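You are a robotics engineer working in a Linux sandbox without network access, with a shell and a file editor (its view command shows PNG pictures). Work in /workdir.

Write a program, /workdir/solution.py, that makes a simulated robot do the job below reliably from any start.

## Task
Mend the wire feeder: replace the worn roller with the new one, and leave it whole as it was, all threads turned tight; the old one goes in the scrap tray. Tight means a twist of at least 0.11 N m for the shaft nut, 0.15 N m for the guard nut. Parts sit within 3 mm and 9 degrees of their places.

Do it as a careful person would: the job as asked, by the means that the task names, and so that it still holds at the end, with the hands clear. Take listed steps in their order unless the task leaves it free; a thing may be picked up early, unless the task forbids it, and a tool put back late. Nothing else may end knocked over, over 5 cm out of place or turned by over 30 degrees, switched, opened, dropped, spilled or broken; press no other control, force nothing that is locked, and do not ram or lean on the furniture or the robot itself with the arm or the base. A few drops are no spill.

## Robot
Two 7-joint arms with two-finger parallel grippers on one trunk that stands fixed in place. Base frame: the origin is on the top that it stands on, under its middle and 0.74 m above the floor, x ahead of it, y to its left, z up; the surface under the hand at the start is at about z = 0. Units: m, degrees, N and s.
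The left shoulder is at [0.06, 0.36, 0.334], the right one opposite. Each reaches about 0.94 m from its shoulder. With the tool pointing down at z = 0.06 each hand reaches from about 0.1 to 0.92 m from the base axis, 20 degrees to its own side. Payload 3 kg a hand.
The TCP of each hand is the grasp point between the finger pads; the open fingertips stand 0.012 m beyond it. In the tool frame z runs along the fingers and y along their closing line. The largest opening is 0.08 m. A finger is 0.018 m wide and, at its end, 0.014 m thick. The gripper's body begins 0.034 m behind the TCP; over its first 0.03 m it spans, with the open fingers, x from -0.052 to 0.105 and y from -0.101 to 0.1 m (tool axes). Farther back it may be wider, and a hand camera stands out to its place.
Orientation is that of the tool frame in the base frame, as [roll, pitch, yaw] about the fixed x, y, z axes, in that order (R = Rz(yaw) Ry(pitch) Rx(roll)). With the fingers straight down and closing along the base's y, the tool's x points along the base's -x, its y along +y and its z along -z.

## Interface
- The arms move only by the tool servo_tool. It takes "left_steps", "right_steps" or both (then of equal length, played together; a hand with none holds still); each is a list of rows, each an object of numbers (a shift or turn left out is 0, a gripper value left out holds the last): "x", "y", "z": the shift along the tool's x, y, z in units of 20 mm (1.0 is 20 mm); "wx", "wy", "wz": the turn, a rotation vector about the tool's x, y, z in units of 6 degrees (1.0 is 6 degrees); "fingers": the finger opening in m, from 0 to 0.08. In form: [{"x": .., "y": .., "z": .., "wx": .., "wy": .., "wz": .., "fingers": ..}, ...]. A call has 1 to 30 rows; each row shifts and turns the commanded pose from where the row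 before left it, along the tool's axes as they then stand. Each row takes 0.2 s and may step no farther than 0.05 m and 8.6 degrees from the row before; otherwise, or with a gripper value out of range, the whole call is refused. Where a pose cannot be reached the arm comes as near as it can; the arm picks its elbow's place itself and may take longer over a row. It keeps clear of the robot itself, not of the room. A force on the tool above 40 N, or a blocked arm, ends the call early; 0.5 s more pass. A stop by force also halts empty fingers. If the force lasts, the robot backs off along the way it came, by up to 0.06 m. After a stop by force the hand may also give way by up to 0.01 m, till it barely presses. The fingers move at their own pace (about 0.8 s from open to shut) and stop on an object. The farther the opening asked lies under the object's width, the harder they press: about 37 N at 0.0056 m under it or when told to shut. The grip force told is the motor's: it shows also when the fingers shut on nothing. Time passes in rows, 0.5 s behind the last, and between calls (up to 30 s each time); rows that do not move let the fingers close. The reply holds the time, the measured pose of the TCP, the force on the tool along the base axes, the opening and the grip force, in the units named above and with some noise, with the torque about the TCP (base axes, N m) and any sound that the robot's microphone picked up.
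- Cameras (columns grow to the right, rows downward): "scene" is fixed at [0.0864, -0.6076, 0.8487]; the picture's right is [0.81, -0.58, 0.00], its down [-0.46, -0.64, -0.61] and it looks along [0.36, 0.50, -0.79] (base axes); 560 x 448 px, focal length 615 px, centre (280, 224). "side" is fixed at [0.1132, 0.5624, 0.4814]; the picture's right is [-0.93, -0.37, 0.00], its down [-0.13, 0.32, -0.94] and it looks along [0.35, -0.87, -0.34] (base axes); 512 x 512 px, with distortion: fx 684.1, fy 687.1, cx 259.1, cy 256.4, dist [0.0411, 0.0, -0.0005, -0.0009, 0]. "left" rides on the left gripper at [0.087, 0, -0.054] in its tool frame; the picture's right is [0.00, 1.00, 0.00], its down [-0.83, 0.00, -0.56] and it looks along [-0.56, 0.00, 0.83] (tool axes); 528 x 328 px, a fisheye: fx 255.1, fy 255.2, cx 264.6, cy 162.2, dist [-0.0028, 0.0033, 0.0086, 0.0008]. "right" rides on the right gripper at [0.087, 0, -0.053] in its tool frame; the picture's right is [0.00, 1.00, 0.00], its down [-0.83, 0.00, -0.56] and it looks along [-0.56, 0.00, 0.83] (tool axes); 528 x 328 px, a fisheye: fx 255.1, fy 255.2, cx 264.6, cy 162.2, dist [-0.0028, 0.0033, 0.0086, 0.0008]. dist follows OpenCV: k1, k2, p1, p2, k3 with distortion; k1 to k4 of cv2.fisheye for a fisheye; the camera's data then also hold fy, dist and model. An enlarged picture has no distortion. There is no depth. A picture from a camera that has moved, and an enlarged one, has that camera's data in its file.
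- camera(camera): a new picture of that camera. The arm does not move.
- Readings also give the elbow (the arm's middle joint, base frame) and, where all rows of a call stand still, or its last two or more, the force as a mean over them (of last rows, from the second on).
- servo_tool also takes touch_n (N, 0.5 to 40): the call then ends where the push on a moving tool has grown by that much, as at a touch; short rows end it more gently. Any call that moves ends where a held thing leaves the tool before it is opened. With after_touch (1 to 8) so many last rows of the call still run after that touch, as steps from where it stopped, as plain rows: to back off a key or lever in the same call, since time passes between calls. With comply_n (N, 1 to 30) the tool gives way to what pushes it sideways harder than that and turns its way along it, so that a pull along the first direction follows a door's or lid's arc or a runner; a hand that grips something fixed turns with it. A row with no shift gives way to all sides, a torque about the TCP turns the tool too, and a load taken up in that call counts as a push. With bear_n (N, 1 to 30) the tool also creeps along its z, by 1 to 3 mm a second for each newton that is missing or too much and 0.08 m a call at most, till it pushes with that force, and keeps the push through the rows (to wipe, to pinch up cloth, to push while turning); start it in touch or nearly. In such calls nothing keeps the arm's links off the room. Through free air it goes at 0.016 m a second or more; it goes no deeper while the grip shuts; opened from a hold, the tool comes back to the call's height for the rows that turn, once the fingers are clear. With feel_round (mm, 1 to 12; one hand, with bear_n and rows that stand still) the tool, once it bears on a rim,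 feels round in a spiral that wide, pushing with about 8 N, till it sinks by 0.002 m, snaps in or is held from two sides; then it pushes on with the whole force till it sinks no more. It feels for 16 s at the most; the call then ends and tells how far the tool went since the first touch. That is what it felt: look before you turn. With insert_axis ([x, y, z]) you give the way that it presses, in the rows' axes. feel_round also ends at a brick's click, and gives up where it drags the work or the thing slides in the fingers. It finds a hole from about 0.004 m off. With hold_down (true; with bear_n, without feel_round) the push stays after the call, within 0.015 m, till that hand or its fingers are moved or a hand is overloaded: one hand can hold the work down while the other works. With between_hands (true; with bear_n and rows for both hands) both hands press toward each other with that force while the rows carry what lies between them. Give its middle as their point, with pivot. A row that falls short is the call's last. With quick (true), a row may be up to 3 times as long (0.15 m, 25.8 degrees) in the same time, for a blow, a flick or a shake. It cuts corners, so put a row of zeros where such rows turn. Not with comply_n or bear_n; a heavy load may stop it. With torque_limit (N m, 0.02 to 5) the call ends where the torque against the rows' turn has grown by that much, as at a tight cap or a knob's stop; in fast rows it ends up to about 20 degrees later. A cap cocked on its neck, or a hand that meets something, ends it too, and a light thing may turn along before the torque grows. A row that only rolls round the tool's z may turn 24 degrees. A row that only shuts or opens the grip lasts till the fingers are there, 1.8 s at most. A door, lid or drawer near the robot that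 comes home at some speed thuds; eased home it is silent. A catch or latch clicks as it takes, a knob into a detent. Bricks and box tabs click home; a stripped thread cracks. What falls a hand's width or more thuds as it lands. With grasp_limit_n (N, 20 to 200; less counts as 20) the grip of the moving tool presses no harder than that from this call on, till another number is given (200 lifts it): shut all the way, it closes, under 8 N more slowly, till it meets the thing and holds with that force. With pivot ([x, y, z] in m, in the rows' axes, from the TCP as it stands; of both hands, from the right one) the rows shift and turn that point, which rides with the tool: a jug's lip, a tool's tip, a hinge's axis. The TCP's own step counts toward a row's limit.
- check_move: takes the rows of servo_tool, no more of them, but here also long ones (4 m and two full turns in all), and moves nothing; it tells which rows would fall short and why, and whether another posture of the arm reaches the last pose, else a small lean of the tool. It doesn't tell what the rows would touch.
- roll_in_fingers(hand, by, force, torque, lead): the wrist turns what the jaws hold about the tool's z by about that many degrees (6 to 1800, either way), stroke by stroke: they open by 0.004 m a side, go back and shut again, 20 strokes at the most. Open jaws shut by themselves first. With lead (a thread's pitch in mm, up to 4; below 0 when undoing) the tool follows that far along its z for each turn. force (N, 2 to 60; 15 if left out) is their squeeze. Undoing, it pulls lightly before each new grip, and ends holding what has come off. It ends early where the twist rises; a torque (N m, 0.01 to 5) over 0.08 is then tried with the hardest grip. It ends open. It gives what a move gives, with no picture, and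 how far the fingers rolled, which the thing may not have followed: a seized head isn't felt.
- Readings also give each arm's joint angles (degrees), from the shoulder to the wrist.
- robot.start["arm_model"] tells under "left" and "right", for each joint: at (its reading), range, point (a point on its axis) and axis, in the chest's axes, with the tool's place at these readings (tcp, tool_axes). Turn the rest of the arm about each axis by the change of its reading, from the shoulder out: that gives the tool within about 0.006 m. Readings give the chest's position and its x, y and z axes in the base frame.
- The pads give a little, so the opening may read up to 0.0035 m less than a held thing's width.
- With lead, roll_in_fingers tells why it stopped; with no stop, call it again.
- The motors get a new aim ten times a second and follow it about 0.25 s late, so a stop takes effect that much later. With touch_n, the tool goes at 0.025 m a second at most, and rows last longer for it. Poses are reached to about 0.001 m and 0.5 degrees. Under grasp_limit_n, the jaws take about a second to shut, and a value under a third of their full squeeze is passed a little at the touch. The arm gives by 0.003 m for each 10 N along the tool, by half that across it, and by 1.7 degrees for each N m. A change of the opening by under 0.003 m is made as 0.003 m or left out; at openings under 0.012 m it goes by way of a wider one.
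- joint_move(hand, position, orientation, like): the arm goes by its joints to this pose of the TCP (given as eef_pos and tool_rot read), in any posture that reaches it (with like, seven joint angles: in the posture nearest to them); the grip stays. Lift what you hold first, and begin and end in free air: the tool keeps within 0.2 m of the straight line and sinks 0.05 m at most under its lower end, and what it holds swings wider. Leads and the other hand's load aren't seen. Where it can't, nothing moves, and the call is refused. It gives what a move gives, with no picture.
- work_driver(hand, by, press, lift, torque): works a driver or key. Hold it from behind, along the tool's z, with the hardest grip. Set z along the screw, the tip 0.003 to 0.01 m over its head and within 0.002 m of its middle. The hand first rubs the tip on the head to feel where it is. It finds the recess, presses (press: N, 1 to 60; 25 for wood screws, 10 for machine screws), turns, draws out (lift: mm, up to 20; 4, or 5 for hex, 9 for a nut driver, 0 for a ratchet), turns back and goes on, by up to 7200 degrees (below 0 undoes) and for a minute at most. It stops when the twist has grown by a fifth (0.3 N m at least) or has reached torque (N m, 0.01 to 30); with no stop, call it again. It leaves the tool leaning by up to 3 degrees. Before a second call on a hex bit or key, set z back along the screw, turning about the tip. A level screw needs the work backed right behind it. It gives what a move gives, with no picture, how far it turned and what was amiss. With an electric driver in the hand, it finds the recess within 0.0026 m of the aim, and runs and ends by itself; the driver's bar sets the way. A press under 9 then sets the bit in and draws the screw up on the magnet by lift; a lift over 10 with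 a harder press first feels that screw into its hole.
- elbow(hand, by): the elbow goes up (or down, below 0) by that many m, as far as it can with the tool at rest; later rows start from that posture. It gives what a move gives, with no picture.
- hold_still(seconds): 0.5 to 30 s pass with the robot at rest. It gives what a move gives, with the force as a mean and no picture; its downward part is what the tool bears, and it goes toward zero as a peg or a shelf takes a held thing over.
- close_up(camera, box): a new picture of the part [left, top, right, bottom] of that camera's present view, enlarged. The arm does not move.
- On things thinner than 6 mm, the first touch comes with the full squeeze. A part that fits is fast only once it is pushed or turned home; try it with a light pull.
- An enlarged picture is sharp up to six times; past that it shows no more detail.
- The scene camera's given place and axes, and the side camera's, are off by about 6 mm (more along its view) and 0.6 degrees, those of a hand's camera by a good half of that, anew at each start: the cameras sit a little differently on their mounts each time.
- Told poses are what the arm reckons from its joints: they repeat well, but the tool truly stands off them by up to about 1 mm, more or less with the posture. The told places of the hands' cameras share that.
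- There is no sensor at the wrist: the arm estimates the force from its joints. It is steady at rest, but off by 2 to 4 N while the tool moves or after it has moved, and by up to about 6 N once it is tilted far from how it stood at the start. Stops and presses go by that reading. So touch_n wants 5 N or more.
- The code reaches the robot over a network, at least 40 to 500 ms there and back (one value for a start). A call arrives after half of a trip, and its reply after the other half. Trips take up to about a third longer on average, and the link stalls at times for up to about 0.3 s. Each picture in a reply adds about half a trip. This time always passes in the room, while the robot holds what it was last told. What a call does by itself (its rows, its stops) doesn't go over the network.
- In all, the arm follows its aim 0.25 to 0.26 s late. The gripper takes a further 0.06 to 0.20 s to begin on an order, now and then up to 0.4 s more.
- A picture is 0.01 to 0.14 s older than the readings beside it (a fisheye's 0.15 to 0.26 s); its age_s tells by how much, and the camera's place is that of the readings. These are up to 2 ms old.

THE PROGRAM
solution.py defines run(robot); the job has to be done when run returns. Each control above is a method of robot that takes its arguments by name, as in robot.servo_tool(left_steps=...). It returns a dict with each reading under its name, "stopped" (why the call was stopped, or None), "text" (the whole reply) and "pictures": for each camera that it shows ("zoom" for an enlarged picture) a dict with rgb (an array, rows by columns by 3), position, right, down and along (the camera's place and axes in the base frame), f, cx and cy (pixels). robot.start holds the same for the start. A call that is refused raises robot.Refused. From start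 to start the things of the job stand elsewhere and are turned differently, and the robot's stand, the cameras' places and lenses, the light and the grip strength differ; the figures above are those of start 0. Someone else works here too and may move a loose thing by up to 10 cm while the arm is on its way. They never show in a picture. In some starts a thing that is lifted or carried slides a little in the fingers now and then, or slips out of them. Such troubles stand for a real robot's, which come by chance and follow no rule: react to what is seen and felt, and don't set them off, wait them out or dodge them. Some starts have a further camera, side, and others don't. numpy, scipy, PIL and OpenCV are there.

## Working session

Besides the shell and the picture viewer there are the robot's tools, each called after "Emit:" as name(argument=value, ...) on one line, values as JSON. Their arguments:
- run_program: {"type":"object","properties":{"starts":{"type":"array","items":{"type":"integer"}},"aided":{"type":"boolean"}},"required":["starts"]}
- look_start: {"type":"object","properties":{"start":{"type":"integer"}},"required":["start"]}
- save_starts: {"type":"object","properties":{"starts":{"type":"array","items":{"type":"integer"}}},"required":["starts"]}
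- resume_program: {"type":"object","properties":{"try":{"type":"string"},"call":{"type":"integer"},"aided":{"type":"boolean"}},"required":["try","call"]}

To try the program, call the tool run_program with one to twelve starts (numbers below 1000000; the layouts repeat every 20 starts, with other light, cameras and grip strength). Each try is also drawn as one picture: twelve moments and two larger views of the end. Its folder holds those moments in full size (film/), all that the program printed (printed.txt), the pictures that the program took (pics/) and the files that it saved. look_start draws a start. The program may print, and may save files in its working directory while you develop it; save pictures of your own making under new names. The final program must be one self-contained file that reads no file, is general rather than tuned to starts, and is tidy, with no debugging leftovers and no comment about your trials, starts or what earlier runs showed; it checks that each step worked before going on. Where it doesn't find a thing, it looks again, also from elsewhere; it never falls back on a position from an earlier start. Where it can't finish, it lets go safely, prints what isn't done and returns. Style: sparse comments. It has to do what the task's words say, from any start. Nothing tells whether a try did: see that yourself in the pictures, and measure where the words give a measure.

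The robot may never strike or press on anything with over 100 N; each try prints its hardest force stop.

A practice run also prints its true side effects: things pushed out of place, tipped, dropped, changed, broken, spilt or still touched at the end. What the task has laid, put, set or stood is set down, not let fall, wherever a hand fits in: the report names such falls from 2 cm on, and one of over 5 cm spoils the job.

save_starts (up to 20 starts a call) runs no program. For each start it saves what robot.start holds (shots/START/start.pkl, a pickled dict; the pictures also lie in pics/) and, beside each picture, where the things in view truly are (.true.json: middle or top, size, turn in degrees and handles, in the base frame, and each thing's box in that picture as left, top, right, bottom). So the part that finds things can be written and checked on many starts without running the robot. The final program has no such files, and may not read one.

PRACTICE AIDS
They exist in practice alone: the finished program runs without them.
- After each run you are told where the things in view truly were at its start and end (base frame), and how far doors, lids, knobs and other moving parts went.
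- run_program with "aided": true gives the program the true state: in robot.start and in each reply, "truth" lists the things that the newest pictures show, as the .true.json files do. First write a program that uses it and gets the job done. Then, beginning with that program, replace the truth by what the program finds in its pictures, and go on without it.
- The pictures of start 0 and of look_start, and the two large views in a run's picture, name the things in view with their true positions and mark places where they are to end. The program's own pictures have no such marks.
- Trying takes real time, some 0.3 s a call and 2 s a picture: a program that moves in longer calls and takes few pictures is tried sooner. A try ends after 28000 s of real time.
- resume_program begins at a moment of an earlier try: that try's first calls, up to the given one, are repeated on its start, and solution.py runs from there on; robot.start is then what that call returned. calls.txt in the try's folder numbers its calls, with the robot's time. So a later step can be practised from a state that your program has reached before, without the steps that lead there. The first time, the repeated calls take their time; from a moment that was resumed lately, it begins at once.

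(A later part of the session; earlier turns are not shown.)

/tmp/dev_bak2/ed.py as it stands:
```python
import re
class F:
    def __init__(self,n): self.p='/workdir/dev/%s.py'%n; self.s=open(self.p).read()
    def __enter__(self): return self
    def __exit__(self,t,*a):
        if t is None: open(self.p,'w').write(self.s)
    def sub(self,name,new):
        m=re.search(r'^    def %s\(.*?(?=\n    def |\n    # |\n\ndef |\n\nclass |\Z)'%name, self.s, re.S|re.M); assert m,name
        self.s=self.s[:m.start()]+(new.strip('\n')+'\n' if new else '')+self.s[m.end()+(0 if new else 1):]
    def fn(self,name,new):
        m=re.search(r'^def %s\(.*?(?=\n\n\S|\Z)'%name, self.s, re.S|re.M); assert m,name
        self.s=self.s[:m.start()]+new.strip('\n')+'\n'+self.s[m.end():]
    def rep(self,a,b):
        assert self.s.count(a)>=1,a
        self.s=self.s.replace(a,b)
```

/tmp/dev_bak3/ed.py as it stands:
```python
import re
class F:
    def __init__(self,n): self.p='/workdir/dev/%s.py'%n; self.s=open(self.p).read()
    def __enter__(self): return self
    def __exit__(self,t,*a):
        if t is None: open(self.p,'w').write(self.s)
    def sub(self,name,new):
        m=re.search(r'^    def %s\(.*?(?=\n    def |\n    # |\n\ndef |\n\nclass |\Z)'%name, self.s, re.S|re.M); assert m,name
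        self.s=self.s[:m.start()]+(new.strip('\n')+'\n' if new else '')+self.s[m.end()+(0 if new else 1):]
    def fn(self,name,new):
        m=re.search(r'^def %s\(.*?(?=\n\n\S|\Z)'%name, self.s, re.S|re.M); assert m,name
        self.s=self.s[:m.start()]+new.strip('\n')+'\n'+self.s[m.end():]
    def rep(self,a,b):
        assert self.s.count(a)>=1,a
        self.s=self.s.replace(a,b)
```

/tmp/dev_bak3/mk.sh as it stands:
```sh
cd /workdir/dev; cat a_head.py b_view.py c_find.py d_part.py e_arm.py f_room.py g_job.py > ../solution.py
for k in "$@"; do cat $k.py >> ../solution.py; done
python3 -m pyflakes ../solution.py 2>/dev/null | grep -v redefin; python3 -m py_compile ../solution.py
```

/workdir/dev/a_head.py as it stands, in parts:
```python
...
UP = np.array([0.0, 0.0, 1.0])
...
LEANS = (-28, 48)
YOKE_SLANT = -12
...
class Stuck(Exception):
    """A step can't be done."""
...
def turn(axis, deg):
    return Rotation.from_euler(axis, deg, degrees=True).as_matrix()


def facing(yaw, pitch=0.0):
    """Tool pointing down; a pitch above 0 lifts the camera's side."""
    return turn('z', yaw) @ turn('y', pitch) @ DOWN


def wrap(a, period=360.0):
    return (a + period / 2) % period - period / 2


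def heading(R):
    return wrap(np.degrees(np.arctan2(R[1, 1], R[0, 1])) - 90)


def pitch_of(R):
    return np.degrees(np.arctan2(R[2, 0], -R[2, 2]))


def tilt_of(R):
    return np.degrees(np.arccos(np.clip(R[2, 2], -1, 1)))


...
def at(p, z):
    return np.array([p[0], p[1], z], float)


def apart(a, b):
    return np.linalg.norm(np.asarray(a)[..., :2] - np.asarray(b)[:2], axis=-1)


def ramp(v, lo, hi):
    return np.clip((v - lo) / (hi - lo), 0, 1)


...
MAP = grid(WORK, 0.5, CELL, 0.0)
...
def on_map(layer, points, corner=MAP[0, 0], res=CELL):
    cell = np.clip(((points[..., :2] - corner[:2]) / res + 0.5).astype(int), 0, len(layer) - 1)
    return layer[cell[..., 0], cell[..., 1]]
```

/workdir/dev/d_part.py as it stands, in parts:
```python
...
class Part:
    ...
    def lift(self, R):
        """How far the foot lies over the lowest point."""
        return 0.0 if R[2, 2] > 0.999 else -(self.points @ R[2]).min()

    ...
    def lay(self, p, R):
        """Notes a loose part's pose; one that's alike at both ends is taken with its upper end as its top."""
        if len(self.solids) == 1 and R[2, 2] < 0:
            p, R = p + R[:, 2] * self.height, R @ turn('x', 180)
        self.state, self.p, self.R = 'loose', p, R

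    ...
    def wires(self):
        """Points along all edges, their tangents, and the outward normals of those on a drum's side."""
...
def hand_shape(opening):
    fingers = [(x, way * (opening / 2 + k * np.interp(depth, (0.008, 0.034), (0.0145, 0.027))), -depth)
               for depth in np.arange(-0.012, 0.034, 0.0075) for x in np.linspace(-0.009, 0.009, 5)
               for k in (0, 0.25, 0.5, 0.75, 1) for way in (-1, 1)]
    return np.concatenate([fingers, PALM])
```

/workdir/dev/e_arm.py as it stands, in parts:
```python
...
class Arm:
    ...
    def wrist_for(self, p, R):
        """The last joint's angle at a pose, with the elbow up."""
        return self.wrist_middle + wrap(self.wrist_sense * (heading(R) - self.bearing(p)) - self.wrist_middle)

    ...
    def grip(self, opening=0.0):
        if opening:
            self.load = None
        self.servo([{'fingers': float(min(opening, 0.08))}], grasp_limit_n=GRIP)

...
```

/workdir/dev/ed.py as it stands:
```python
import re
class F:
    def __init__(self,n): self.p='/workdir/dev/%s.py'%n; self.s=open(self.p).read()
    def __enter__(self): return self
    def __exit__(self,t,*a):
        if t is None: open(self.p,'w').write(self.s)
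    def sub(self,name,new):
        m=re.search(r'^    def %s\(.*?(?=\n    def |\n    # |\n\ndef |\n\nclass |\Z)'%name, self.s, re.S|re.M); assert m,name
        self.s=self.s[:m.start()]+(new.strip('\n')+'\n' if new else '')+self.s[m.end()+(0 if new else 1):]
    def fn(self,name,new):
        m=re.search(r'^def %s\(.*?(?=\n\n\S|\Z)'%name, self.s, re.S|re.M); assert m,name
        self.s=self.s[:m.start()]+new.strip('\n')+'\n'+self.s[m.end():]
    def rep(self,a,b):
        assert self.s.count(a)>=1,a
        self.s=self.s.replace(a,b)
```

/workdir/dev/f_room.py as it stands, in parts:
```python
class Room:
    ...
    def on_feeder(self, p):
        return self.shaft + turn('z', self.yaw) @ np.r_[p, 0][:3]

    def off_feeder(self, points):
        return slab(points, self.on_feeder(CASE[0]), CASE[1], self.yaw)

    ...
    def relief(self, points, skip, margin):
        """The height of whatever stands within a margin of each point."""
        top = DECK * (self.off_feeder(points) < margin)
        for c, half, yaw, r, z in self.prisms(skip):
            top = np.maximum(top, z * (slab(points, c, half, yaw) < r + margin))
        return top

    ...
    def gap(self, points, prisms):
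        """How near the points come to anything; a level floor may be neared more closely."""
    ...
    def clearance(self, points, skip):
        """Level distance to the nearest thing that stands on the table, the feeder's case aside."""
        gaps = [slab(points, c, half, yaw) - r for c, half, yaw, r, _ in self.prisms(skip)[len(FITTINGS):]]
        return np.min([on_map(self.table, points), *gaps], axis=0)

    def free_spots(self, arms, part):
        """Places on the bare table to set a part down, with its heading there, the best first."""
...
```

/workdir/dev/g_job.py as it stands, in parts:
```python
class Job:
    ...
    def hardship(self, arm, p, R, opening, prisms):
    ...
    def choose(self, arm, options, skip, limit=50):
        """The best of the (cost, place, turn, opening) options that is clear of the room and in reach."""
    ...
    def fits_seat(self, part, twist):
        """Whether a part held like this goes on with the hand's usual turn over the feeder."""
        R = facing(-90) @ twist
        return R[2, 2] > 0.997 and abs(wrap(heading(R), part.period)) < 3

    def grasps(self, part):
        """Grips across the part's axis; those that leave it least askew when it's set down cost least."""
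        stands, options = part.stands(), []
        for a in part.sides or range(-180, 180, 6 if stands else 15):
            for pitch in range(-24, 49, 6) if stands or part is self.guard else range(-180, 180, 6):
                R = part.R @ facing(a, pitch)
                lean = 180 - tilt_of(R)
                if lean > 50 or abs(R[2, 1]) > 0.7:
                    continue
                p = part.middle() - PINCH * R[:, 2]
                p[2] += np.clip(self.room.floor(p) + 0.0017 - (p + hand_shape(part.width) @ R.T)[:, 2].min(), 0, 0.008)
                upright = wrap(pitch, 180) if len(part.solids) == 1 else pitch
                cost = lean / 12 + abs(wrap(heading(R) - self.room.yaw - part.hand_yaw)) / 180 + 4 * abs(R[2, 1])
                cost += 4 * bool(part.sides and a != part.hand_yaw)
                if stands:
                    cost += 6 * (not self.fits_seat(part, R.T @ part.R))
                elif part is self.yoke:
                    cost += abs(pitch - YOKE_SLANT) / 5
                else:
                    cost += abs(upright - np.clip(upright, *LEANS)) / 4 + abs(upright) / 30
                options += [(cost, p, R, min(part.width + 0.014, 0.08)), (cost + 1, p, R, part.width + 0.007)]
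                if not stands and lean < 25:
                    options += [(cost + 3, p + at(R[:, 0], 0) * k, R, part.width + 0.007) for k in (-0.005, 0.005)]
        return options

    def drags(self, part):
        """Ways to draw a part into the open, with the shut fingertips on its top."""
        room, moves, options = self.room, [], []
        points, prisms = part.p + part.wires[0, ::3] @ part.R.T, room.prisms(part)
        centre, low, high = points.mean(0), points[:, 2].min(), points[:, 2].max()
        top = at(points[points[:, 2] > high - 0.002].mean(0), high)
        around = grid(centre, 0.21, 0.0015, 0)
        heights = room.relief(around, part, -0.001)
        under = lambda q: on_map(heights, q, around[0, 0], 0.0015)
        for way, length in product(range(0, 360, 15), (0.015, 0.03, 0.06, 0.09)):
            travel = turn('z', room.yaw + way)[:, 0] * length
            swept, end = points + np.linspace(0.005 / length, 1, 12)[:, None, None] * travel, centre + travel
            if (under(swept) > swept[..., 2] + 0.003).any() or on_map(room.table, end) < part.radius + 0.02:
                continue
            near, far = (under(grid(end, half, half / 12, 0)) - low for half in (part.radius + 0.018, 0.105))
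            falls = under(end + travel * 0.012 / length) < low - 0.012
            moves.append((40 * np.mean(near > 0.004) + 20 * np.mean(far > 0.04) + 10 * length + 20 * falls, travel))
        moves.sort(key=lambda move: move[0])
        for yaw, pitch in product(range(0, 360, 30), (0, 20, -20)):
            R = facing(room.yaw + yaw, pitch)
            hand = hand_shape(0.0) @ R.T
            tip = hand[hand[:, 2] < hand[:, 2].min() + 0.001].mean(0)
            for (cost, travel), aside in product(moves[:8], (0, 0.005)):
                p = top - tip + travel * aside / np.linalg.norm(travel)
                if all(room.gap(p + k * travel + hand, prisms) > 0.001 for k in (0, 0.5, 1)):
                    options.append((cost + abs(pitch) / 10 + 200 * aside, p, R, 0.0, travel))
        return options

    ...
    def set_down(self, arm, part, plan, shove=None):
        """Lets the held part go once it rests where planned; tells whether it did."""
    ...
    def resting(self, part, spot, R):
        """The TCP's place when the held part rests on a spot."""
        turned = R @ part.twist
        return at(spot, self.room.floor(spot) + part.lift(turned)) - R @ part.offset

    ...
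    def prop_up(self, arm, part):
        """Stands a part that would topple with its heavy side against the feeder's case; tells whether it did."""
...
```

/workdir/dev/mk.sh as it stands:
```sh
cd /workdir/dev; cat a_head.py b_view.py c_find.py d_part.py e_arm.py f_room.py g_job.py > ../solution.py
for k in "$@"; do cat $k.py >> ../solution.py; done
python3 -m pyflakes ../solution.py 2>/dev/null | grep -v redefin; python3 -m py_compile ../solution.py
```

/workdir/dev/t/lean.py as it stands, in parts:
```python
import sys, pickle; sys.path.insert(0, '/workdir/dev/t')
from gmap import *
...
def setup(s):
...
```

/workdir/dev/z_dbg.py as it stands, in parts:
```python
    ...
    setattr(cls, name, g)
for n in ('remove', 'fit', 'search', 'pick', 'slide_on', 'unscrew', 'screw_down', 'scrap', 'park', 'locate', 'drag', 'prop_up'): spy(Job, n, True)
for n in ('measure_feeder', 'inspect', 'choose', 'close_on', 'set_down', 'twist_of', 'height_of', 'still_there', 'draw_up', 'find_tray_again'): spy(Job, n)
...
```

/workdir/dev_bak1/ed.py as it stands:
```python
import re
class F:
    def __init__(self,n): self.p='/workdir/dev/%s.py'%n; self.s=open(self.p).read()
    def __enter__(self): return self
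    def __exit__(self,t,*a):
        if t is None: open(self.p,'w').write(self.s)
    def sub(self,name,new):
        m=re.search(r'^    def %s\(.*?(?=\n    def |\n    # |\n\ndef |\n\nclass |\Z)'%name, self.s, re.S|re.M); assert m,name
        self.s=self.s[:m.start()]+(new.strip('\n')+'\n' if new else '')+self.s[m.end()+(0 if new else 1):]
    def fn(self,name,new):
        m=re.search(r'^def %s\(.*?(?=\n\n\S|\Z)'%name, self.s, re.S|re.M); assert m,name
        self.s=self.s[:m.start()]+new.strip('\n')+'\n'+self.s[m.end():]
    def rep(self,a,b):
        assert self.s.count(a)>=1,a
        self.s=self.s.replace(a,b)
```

View /workdir/m1.png

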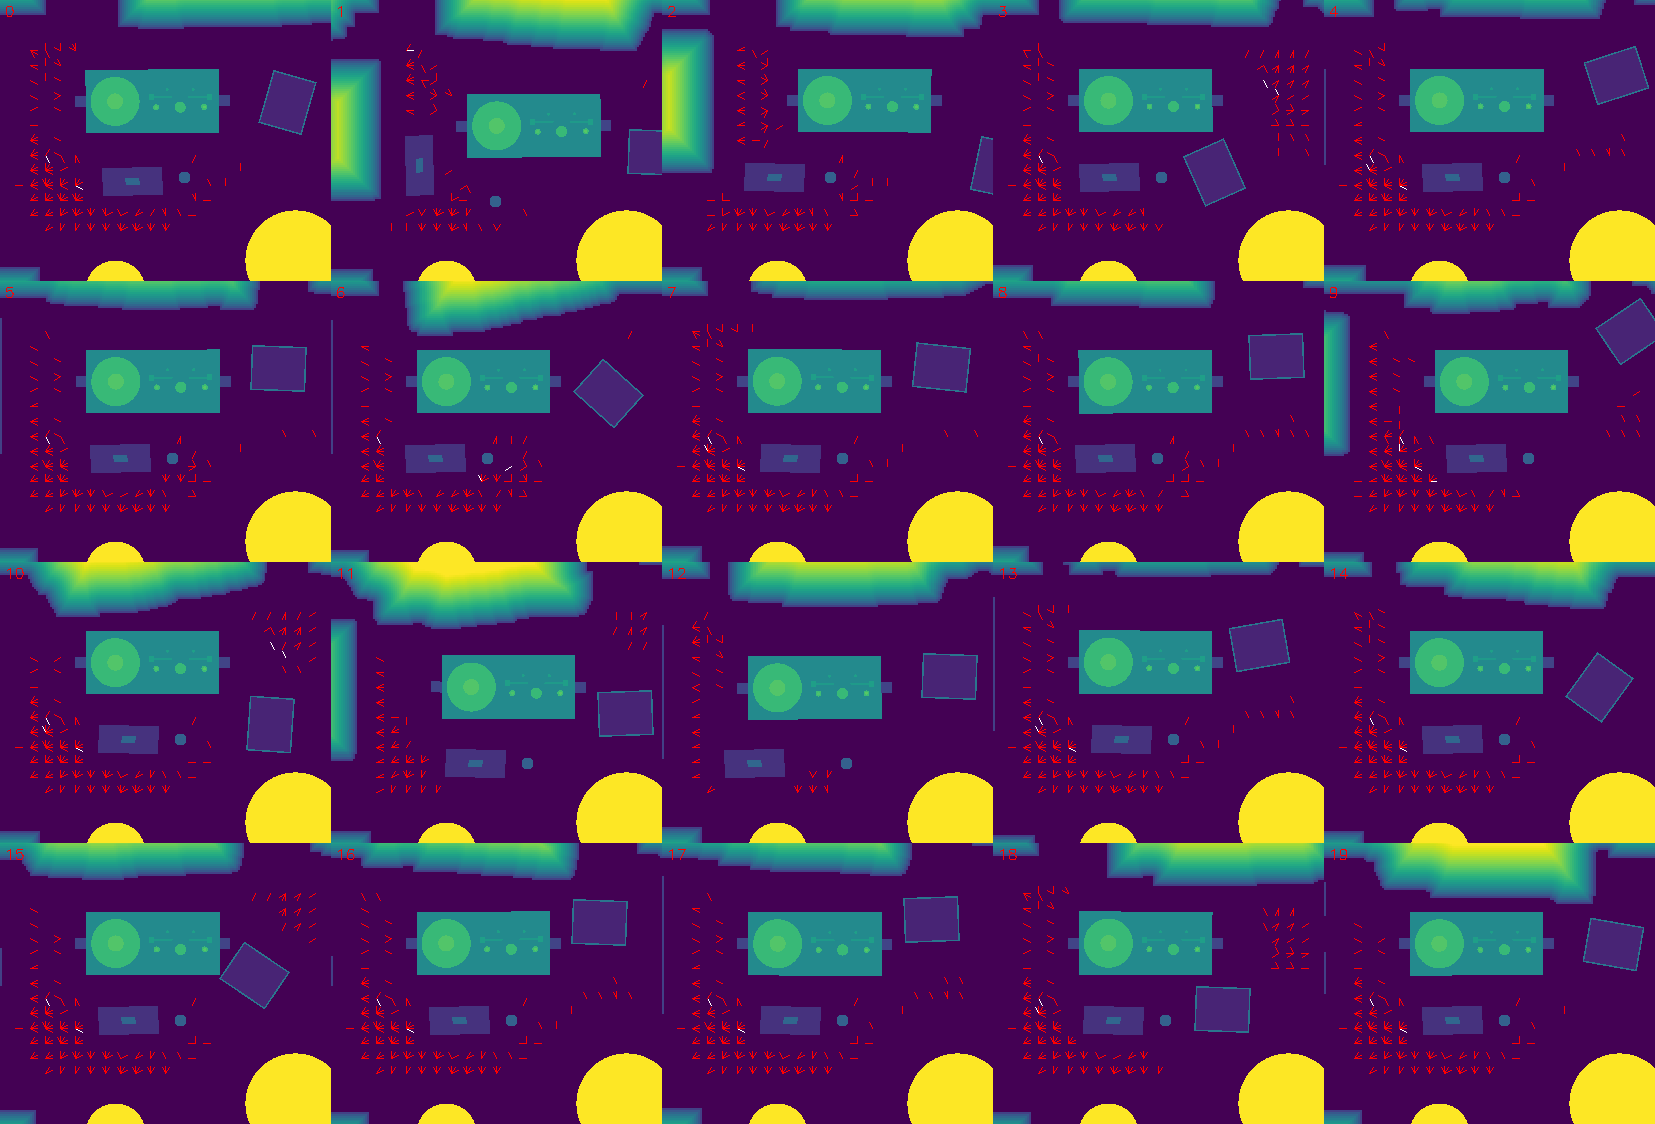

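```bash
cd /workdir; python3 - <<'E'
import sys; sys.path.insert(0,'/workdir/dev')
from ed import F
with F('g_job') as f:
    f.sub('park', '''    def put_down(self, arm, part, options):
        for _ in range(4):
            plan = self.choose(arm, options, part)
            if plan is None or self.set_down(arm, part, plan):
                return plan is not None
            options = [option for option in options if apart(option[1], plan[0]) > 0.02]
        return False

    def park(self, arm, part, *others):
        if not (self.prop_up(arm, part) or self.lay_down(arm, part) if part.recline else self.stand_down(arm, part, others)):
            raise Stuck(f'there is no room to set the {part.name} down')

    def stand_down(self, arm, part, others):
        """Sets the held part on the table, as nearly upright as the hand can lean; tells whether it did."""
        best, spots = pitch_of(part.twist.T), self.room.free_spots({arm, *others}, part)
        for pitch in sorted({np.clip(best, *np.multiply(LEANS, k)) for k in (1, 0.7, 0.4, 0)}, key=lambda a: abs(a - best)):
            options = []
            for (rank, (spot, yaw)), a in product(enumerate(spots), part.sides or range(-180, 180, 15)):
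                R = facing(yaw + a, pitch)
                cost = abs(arm.wrist_for(spot, R) - arm.wrist_for(arm.p, arm.R)) / 180 + 20 * rank
                options.append((cost, self.resting(part, spot, R), R, min(part.width + 0.012, 0.08)))
            if self.put_down(arm, part, options):
                return True
        return False

    def lay_down(self, arm, part):
        """Lays a part that reclines where the next grip can lean far toward its top, tipped over if it lay otherwise."""
        room, prisms, options = self.room, self.room.prisms(part), []
        spots = MAP[::7, ::7].reshape(-1, 3) + UP * 0.022
        free = np.minimum(room.clearance(spots, part), room.off_feeder(spots)) > 0.044
        spots = spots[free & (apart(spots, room.shaft) < 0.33) & (spots[:, 0] > 0.12)]
        ease = [[min(12, *(self.hardship(self.left, spot, facing(yaw, lean), 0.08, prisms) + (42 - lean) / 3 for lean in (42, 32)))
                 for spot in spots] for yaw in range(0, 360, 30)] + 30 * np.maximum(0.175 - spots[:, 0], 0) + 5 * apart(spots, arm.p)
        for pitch, k in product(np.linspace(*LEANS, 7), range(12)):
            R = facing(30 * k, pitch)
            turned = R @ part.twist
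            side = np.cross(UP, turned[:, 1])
            tilt = np.degrees(np.arctan2(turned[:, 2] @ side, turned[2, 2]))
            cost = abs(tilt - part.recline) / 30 if -25 < tilt < 112 else 20
            behind = (side @ R[:, 0] > 0) != (-135 < tilt <= -25)
            z = self.resting(part, spots[0], R)[2]
            options += [(cost + abs(pitch) / 20 + e, at(spot, z), R, 0.08) for e, spot in zip(ease[k - 6 * behind], spots)]
        return self.put_down(arm, part, options)
''')
    f.rep("""                cost += 4 * bool(part.sides and a != part.hand_yaw)
                if stands:
                    cost += 6 * (not self.fits_seat(part, R.T @ part.R))
                elif part is self.yoke:
                    cost += abs(pitch - YOKE_SLANT) / 5
""", """                cost += 4 * bool(part.sides and a != part.hand_yaw)
                if stands:
                    cost += 6 * (not self.fits_seat(part, R.T @ part.R))
                elif part is self.yoke:
                    askew = abs(wrap(pitch - YOKE_SLANT * (1 if a == part.hand_yaw else -1)))
                    cost += askew / 3 + 5 * (askew > 18)
""")
    f.rep("""            moves.append((40 * np.mean(near > 0.004) + 20 * np.mean(far > 0.04) + 10 * length + 20 * falls, travel))
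""", """            freed = any(room.gap(hand + travel, prisms) > 0.003 for hand in hands)
            moves.append((40 * np.mean(near > 0.004) + 20 * np.mean(far > 0.04) + 10 * length + 20 * falls - 10 * freed, travel))
""")
    f.rep("""        under = lambda q: on_map(heights, q, around[0, 0], 0.0015)
""", """        under = lambda q: on_map(heights, q, around[0, 0], 0.0015)
        grips = sorted((grip for grip in self.grasps(part) if tilt_of(grip[2]) > 160), key=lambda grip: grip[0])
        hands = [p + hand_shape(opening) @ R.T for _, p, R, opening in grips[:24]]
""")
E
cat > dev/t/lay.py <<'E'
import sys; sys.path.insert(0, '/workdir/dev/t')
from lean import *
def sim(a):
    s, tilt, seed = a
    j = setup(s); r = j.room; arm = j.left; y = j.yoke; rng = np.random.default_rng(seed + 100 * s)
    def rest(c, yaw, t):
        R = turn('z', yaw) @ turn('y', -t)
        p = at(c - R[:, 2] * 0.02, y.lift(R)); y.lay(p, R)
    while True:
        rest(r.shaft + [rng.uniform(-0.2, -0.07), rng.uniform(-0.08, 0.12), 0], rng.uniform(0, 360), tilt)
        pts = y.p + y.wires[0] @ y.R.T
        if not (r.relief(pts, y, 0.001) > pts[:, 2] + 0.001).any(): break
    log = []
    def sd(a, pt, plan, shove=None):
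        R = plan[1] @ pt.twist; side = np.cross(UP, R[:, 1]); t = np.degrees(np.arctan2(R[:, 2] @ side, R[2, 2]))
        t2 = 0 if shove is not None else 58 if -30 < t < 117 else -90 if -135 < t <= -30 else 180
        rest(plan[0] + plan[1] @ pt.offset + R[:, 2] * 0.02, heading(R), t2); log.append('lay(%d,%d,y%d,p%d)%d' % (*plan[0][:2] * 1e3, heading(plan[1]), pitch_of(plan[1]), t2)); return True
    j.set_down = sd; j.turn_aside = lambda *a: True
    t0 = time.time()
    for n in range(8):
        arm.p = arm.aim_p = np.array([0.25, -0.1, 0.17]); arm.R = arm.aim_R = facing(-90)
        plan = j.choose(arm, j.grasps(y), y)
        if plan is None:
            plan = j.choose(arm, j.drags(y), y)
            if plan is None: log.append('X'); break
            y.p = y.p + plan[3]; log.append('drag%d' % (np.linalg.norm(plan[3]) * 1e3)); continue
        p, R, _ = plan; arm.p = arm.aim_p = p; arm.R = arm.aim_R = R
        y.offset, y.twist, y.state = R.T @ (y.p - p), R.T @ y.R, 'held'; log.append('pick%d' % pitch_of(R))
        S = turn('z', r.yaw) @ y.twist.T
        if j.choose(arm, [(0, r.on_feeder(y.seat) - S @ y.offset, S, 0.078)], y): log.append('SEAT(y%d,p%d)' % (heading(S), pitch_of(S))); break
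        j.park(arm, y)
    return '%d t%d %.0fs ' % (s, tilt, time.time() - t0) + ' '.join(log)
if __name__ == '__main__':
    with Pool(2) as pool:
        for l in pool.imap(sim, [(s, int(t), 0) for t in sys.argv[1].split(',') for s in eval(sys.argv[2])]): print(l[:230])
E
time python3 dev/t/lay.py 58 "range(20)"
```

```text
0 t58 6s pick4 lay(213,78,y-120,p-2)58 pick46 SEAT(y-179,p-12)
1 t58 8s drag90 pick4 lay(382,22,y30,p-2)58 pick40 SEAT(y-179,p-18)
2 t58 0s pick28 SEAT(y179,p-29)
3 t58 6s drag15 pick16 SEAT(y-179,p-42)
4 t58 6s pick-1 lay(213,78,y-120,p-2)58 pick46 SEAT(y-179,p-12)
5 t58 0s pick34 SEAT(y-179,p-24)
6 t58 0s pick40 SEAT(y-179,p-18)
7 t58 0s pick34 SEAT(y179,p-24)
8 t58 0s pick46 SEAT(y-179,p-12)
9 t58 6s drag90 pick16 SEAT(y-179,p-41)
10 t58 0s pick-16 SEAT(y0,p42)
11 t58 0s pick46 SEAT(y179,p-12)
12 t58 4s pick-4 lay(129,-90,y-180,p-2)58 pick46 SEAT(y-179,p-12)
13 t58 0s pick46 SEAT(y179,p-11)
14 t58 0s pick40 SEAT(y-179,p-18)
15 t58 0s pick46 SEAT(y-179,p-12)
16 t58 5s pick-1 lay(213,78,y-120,p-2)58 pick46 SEAT(y-179,p-12)
17 t58 0s pick40 SEAT(y179,p-18)
18 t58 0s pick-40 SEAT(y0,p18)
19 t58 0s pick40 SEAT(y-179,p-18)
real	0m27.319s
user	0m48.064s
sys	0m0.611s
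```

```bash
cd /workdir; time python3 dev/t/lay.py -90,180 "[0,1,2,3,6,9,10,11,12,18,19]"
```

```text
0 t-90 12s pick24 lay(185,78,y150,p-2)-90 pick-35 lay(185,78,y-90,p35)58 pick46 SEAT(y-179,p-12)
1 t-90 9s drag90 pick-17 lay(157,-5,y0,p48)58 pick46 SEAT(y-179,p-12)
2 t-90 9s pick11 lay(298,78,y-120,p22)-90 pick41 lay(298,78,y59,p-28)58 pick34 SEAT(y179,p-24)
3 t-90 16s drag15 pick-11 lay(157,-146,y-90,p-2)-90 pick-35 lay(185,106,y0,p35)58 pick46 SEAT(y-179,p-12)
6 t-90 11s pick18 lay(269,-118,y0,p-2)-90 pick-35 lay(269,-118,y-180,p35)58 pick46 SEAT(y-179,p-12)
9 t-90 11s drag90 pick-35 lay(185,50,y0,p35)58 pick46 SEAT(y-179,p-12)
10 t-90 8s pick0 lay(185,78,y-90,p9)-90 pick41 lay(185,78,y150,p-28)58 pick40 SEAT(y179,p-18)
11 t-90 6s pick-6 lay(185,78,y0,p9)-90 pick-35 lay(185,78,y0,p35)58 pick34 SEAT(y179,p-24)
12 t-90 31s pick0 lay(437,162,y-30,p-2)-90 pick35 lay(437,162,y-30,p-2)-90 pick35 lay(437,162,y-30,p-2)-90 pick35 lay(437,162,y-30,p-2)-90 pick35 lay(437,162,y-30,p-2)-90 pick35 lay(437,162,y-30,p-2)-90 pick35 lay(437,162,y-30,p-2
18 t-90 10s pick-11 lay(157,-146,y-90,p-2)-90 pick-35 lay(185,106,y0,p35)58 pick46 SEAT(y179,p-12)
19 t-90 10s pick-11 lay(185,78,y150,p-2)-90 pick-35 lay(185,78,y0,p35)58 pick46 SEAT(y-179,p-12)
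0 t180 46s pick29 lay(213,78,y-120,p-2)180 pick18 lay(213,78,y-120,p-2)180 pick18 lay(213,78,y-120,p-2)180 pick18 lay(213,78,y-120,p-2)180 pick18 lay(213,78,y-120,p-2)180 pick18 lay(213,78,y-120,p-2)180 pick18 lay(213,78,y-120,p-2
1 t180 30s drag90 pick6 lay(382,22,y30,p-2)180 pick18 lay(382,22,y30,p-2)180 pick18 lay(382,22,y30,p-2)180 pick18 lay(382,22,y30,p-2)180 pick18 lay(382,22,y30,p-2)180 pick18 lay(382,22,y30,p-2)180 pick18 lay(382,22,y30,p-2)180
2 t180 37s pick11 lay(298,78,y-120,p22)180 pick18 lay(298,78,y-120,p22)180 pick18 lay(298,78,y-120,p22)180 pick18 lay(298,78,y-120,p22)180 pick18 lay(298,78,y-120,p22)180 pick18 lay(298,78,y-120,p22)180 pick18 lay(298,78,y-120,p22
3 t180 41s drag15 pick18 lay(213,106,y-59,p9)180 pick18 lay(213,106,y-59,p9)180 pick18 lay(213,106,y-59,p9)180 pick18 lay(213,106,y-59,p9)180 pick18 lay(213,106,y-59,p9)180 pick18 lay(213,106,y-59,p9)180 pick18 lay(213,106,y-59,p9
6 t180 40s pick18 lay(157,-90,y-30,p-2)180 pick18 lay(157,-90,y-30,p-2)180 pick18 lay(157,-90,y-30,p-2)180 pick18 lay(157,-90,y-30,p-2)180 pick18 lay(157,-90,y-30,p-2)180 pick18 lay(157,-90,y-30,p-2)180 pick18 lay(157,-90,y-30,p-2
9 t180 44s drag90 pick18 lay(185,50,y0,p-2)180 pick18 lay(185,50,y0,p-2)180 pick18 lay(185,50,y0,p-2)180 pick18 lay(185,50,y0,p-2)180 pick18 lay(185,50,y0,p-2)180 pick18 lay(185,50,y0,p-2)180 pick18 lay(185,50,y0,p-2)180
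10 t180 34s pick-18 lay(185,78,y150,p-2)180 pick18 lay(185,78,y-90,p9)180 pick18 lay(185,78,y-90,p9)180 pick18 lay(185,78,y-90,p9)180 pick18 lay(185,78,y-90,p9)180 pick18 lay(185,78,y-90,p9)180 pick18 lay(185,78,y-90,p9)180 pick18
11 t180 4s pick-29 lay(437,-341,y-150,p48)58 pick34 SEAT(y179,p-24)
12 t180 34s pick-6 lay(129,-90,y-180,p-2)180 pick18 lay(129,-90,y0,p-2)180 pick18 lay(129,-90,y0,p-2)180 pick18 lay(129,-90,y0,p-2)180 pick18 lay(129,-90,y0,p-2)180 pick18 lay(129,-90,y0,p-2)180 pick18 lay(129,-90,y0,p-2)180 pick1
18 t180 45s pick24 lay(213,106,y-59,p9)180 pick18 lay(213,106,y-59,p9)180 pick18 lay(213,106,y-59,p9)180 pick18 lay(213,106,y-59,p9)180 pick18 lay(213,106,y-59,p9)180 pick18 lay(213,106,y-59,p9)180 pick18 lay(213,106,y-59,p9)180 p
19 t180 40s pick29 lay(213,78,y-120,p-2)180 pick18 lay(213,78,y-120,p-2)180 pick18 lay(213,78,y-120,p-2)180 pick18 lay(213,78,y-120,p-2)180 pick18 lay(213,78,y-120,p-2)180 pick18 lay(213,78,y-120,p-2)180 pick18 lay(213,78,y-120,p-
real	4m35.450s
user	8m42.417s
sys	0m0.789s
```

```bash
cd /workdir; python3 - <<'E'
import sys; sys.path.insert(0,'/workdir/dev')
from ed import F
with F('g_job') as f:
    f.rep("abs(wrap(pitch - YOKE_SLANT * (1 if a == part.hand_yaw else -1)))", "abs(wrap(45 + (pitch if a == part.hand_yaw else -pitch)) - 45 - YOKE_SLANT)")
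    f.rep("product(np.linspace(*LEANS, 7), range(12))", "product((-35, -25, -12, 0, 16, 32, 48), range(12))")
    f.rep("""            cost = abs(tilt - part.recline) / 30 if -25 < tilt < 112 else 20
            behind = (side @ R[:, 0] > 0) != (-135 < tilt <= -25)
""", """            cost = min(abs(tilt - part.recline), 60) / 20 + 20 * (ramp(tilt, -15, -30) + ramp(tilt, 105, 120))
            behind = (side @ R[:, 0] > 0) != (-135 < tilt < -27)
""")
    f.rep("(cost + abs(pitch) / 20 + e,", "(cost + abs(pitch) / 30 + e,")
E
sed -i 's/-30 < t < 117/-27 < t < 117/; s/-135 < t <= -30/-135 < t <= -27/' dev/t/lay.py
time python3 dev/t/lay.py -90,180 "[0,1,2,3,11,12,18]"
```

```text
0 t-90 12s pick24 lay(494,78,y-150,p0)-90 pick41 lay(465,106,y-180,p-35)58 pick46 SEAT(y-179,p-12)
1 t-90 9s drag90 pick-17 lay(157,-5,y0,p48)58 pick46 SEAT(y-179,p-12)
2 t-90 9s pick11 lay(298,78,y-120,p15)-90 pick41 lay(494,50,y30,p-35)58 pick40 SEAT(y179,p-18)
3 t-90 16s drag15 pick-11 lay(157,-146,y-90,p0)-90 pick-35 lay(185,106,y0,p48)58 pick46 SEAT(y-179,p-12)
11 t-90 7s pick-6 lay(157,50,y-30,p0)-90 pick41 lay(185,78,y-180,p-35)58 pick34 SEAT(y179,p-24)
12 t-90 8s pick0 lay(437,162,y-30,p0)-90 pick35 lay(437,162,y30,p-35)58 pick46 SEAT(y-179,p-11)
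18 t-90 10s pick-11 lay(157,-146,y-90,p0)-90 pick-35 lay(185,106,y0,p48)58 pick46 SEAT(y179,p-12)
0 t180 6s pick29 lay(213,106,y-120,p-34)58 pick46 SEAT(y-179,p-12)
1 t180 29s drag90 pick6 lay(382,22,y30,p0)180 pick18 lay(382,22,y30,p0)180 pick18 lay(382,22,y30,p0)180 pick18 lay(382,22,y30,p0)180 pick18 lay(382,22,y30,p0)180 pick18 lay(382,22,y30,p0)180 pick18 lay(382,22,y30,p0)180
2 t180 34s pick11 lay(298,78,y-120,p15)180 pick18 lay(298,78,y-120,p15)180 pick18 lay(298,78,y-120,p15)180 pick18 lay(298,78,y-120,p15)180 pick18 lay(298,78,y-120,p15)180 pick18 lay(298,78,y-120,p15)180 pick18 lay(298,78,y-120,p15
3 t180 26s drag15 pick18 lay(185,106,y-90,p15)180 pick18 lay(185,106,y-90,p15)180 pick18 lay(185,106,y-90,p15)180 pick18 lay(185,106,y-90,p15)180 pick18 lay(185,106,y-90,p15)180 pick18 lay(185,106,y-90,p15)180 pick18 lay(185,106,y
11 t180 3s pick-29 lay(437,-341,y-150,p48)58 pick34 SEAT(y179,p-24)
12 t180 31s pick-6 lay(129,-90,y-180,p0)180 pick18 lay(129,-90,y0,p0)180 pick18 lay(129,-90,y0,p0)180 pick18 lay(129,-90,y0,p0)180 pick18 lay(129,-90,y0,p0)180 pick18 lay(129,-90,y0,p0)180 pick18 lay(129,-90,y0,p0)180 pick18 lay(1
18 t180 41s pick24 lay(185,106,y-90,p15)180 pick18 lay(185,106,y-90,p15)180 pick18 lay(185,106,y-90,p15)180 pick18 lay(185,106,y-90,p15)180 pick18 lay(185,106,y-90,p15)180 pick18 lay(185,106,y-90,p15)180 pick18 lay(185,106,y-90,p1
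real	2m16.308s
user	4m1.566s
sys	0m0.606s
```

```bash
cd /workdir; python3 - <<'E'
import sys; sys.path.insert(0,'/workdir/dev')
from ed import F
with F('g_job') as f:
    f.rep("[:, 2].min(), 0, 0.008)", "[:, 2].min(), 0, 0.011)")
E
time python3 dev/t/lay.py 180 "[1,2,3,12]"; bash dev/mk.sh z_dbg y_drop; sed -i "s/'drag', 'prop_up')/'drag', 'prop_up', 'lay_down')/" dev/z_dbg.py;  bash dev/mk.sh z_dbg y_drop
```

```text
1 t180 13s drag90 pick6 lay(382,22,y30,p0)180 pick35 lay(465,50,y-30,p-35)58 pick16 SEAT(y-179,p-42)
2 t180 9s pick11 lay(298,78,y-120,p15)180 pick42 lay(185,-146,y0,p-35)58 pick40 SEAT(y179,p-18)
3 t180 16s drag15 pick18 lay(185,106,y-90,p15)180 pick42 lay(213,106,y-120,p-34)58 pick46 SEAT(y-179,p-12)
12 t180 9s pick-6 lay(129,-90,y-180,p0)180 pick42 lay(437,134,y-120,p-34)58 pick28 SEAT(y-179,p-30)
real	0m27.179s
user	0m48.343s
sys	0m0.377s
```

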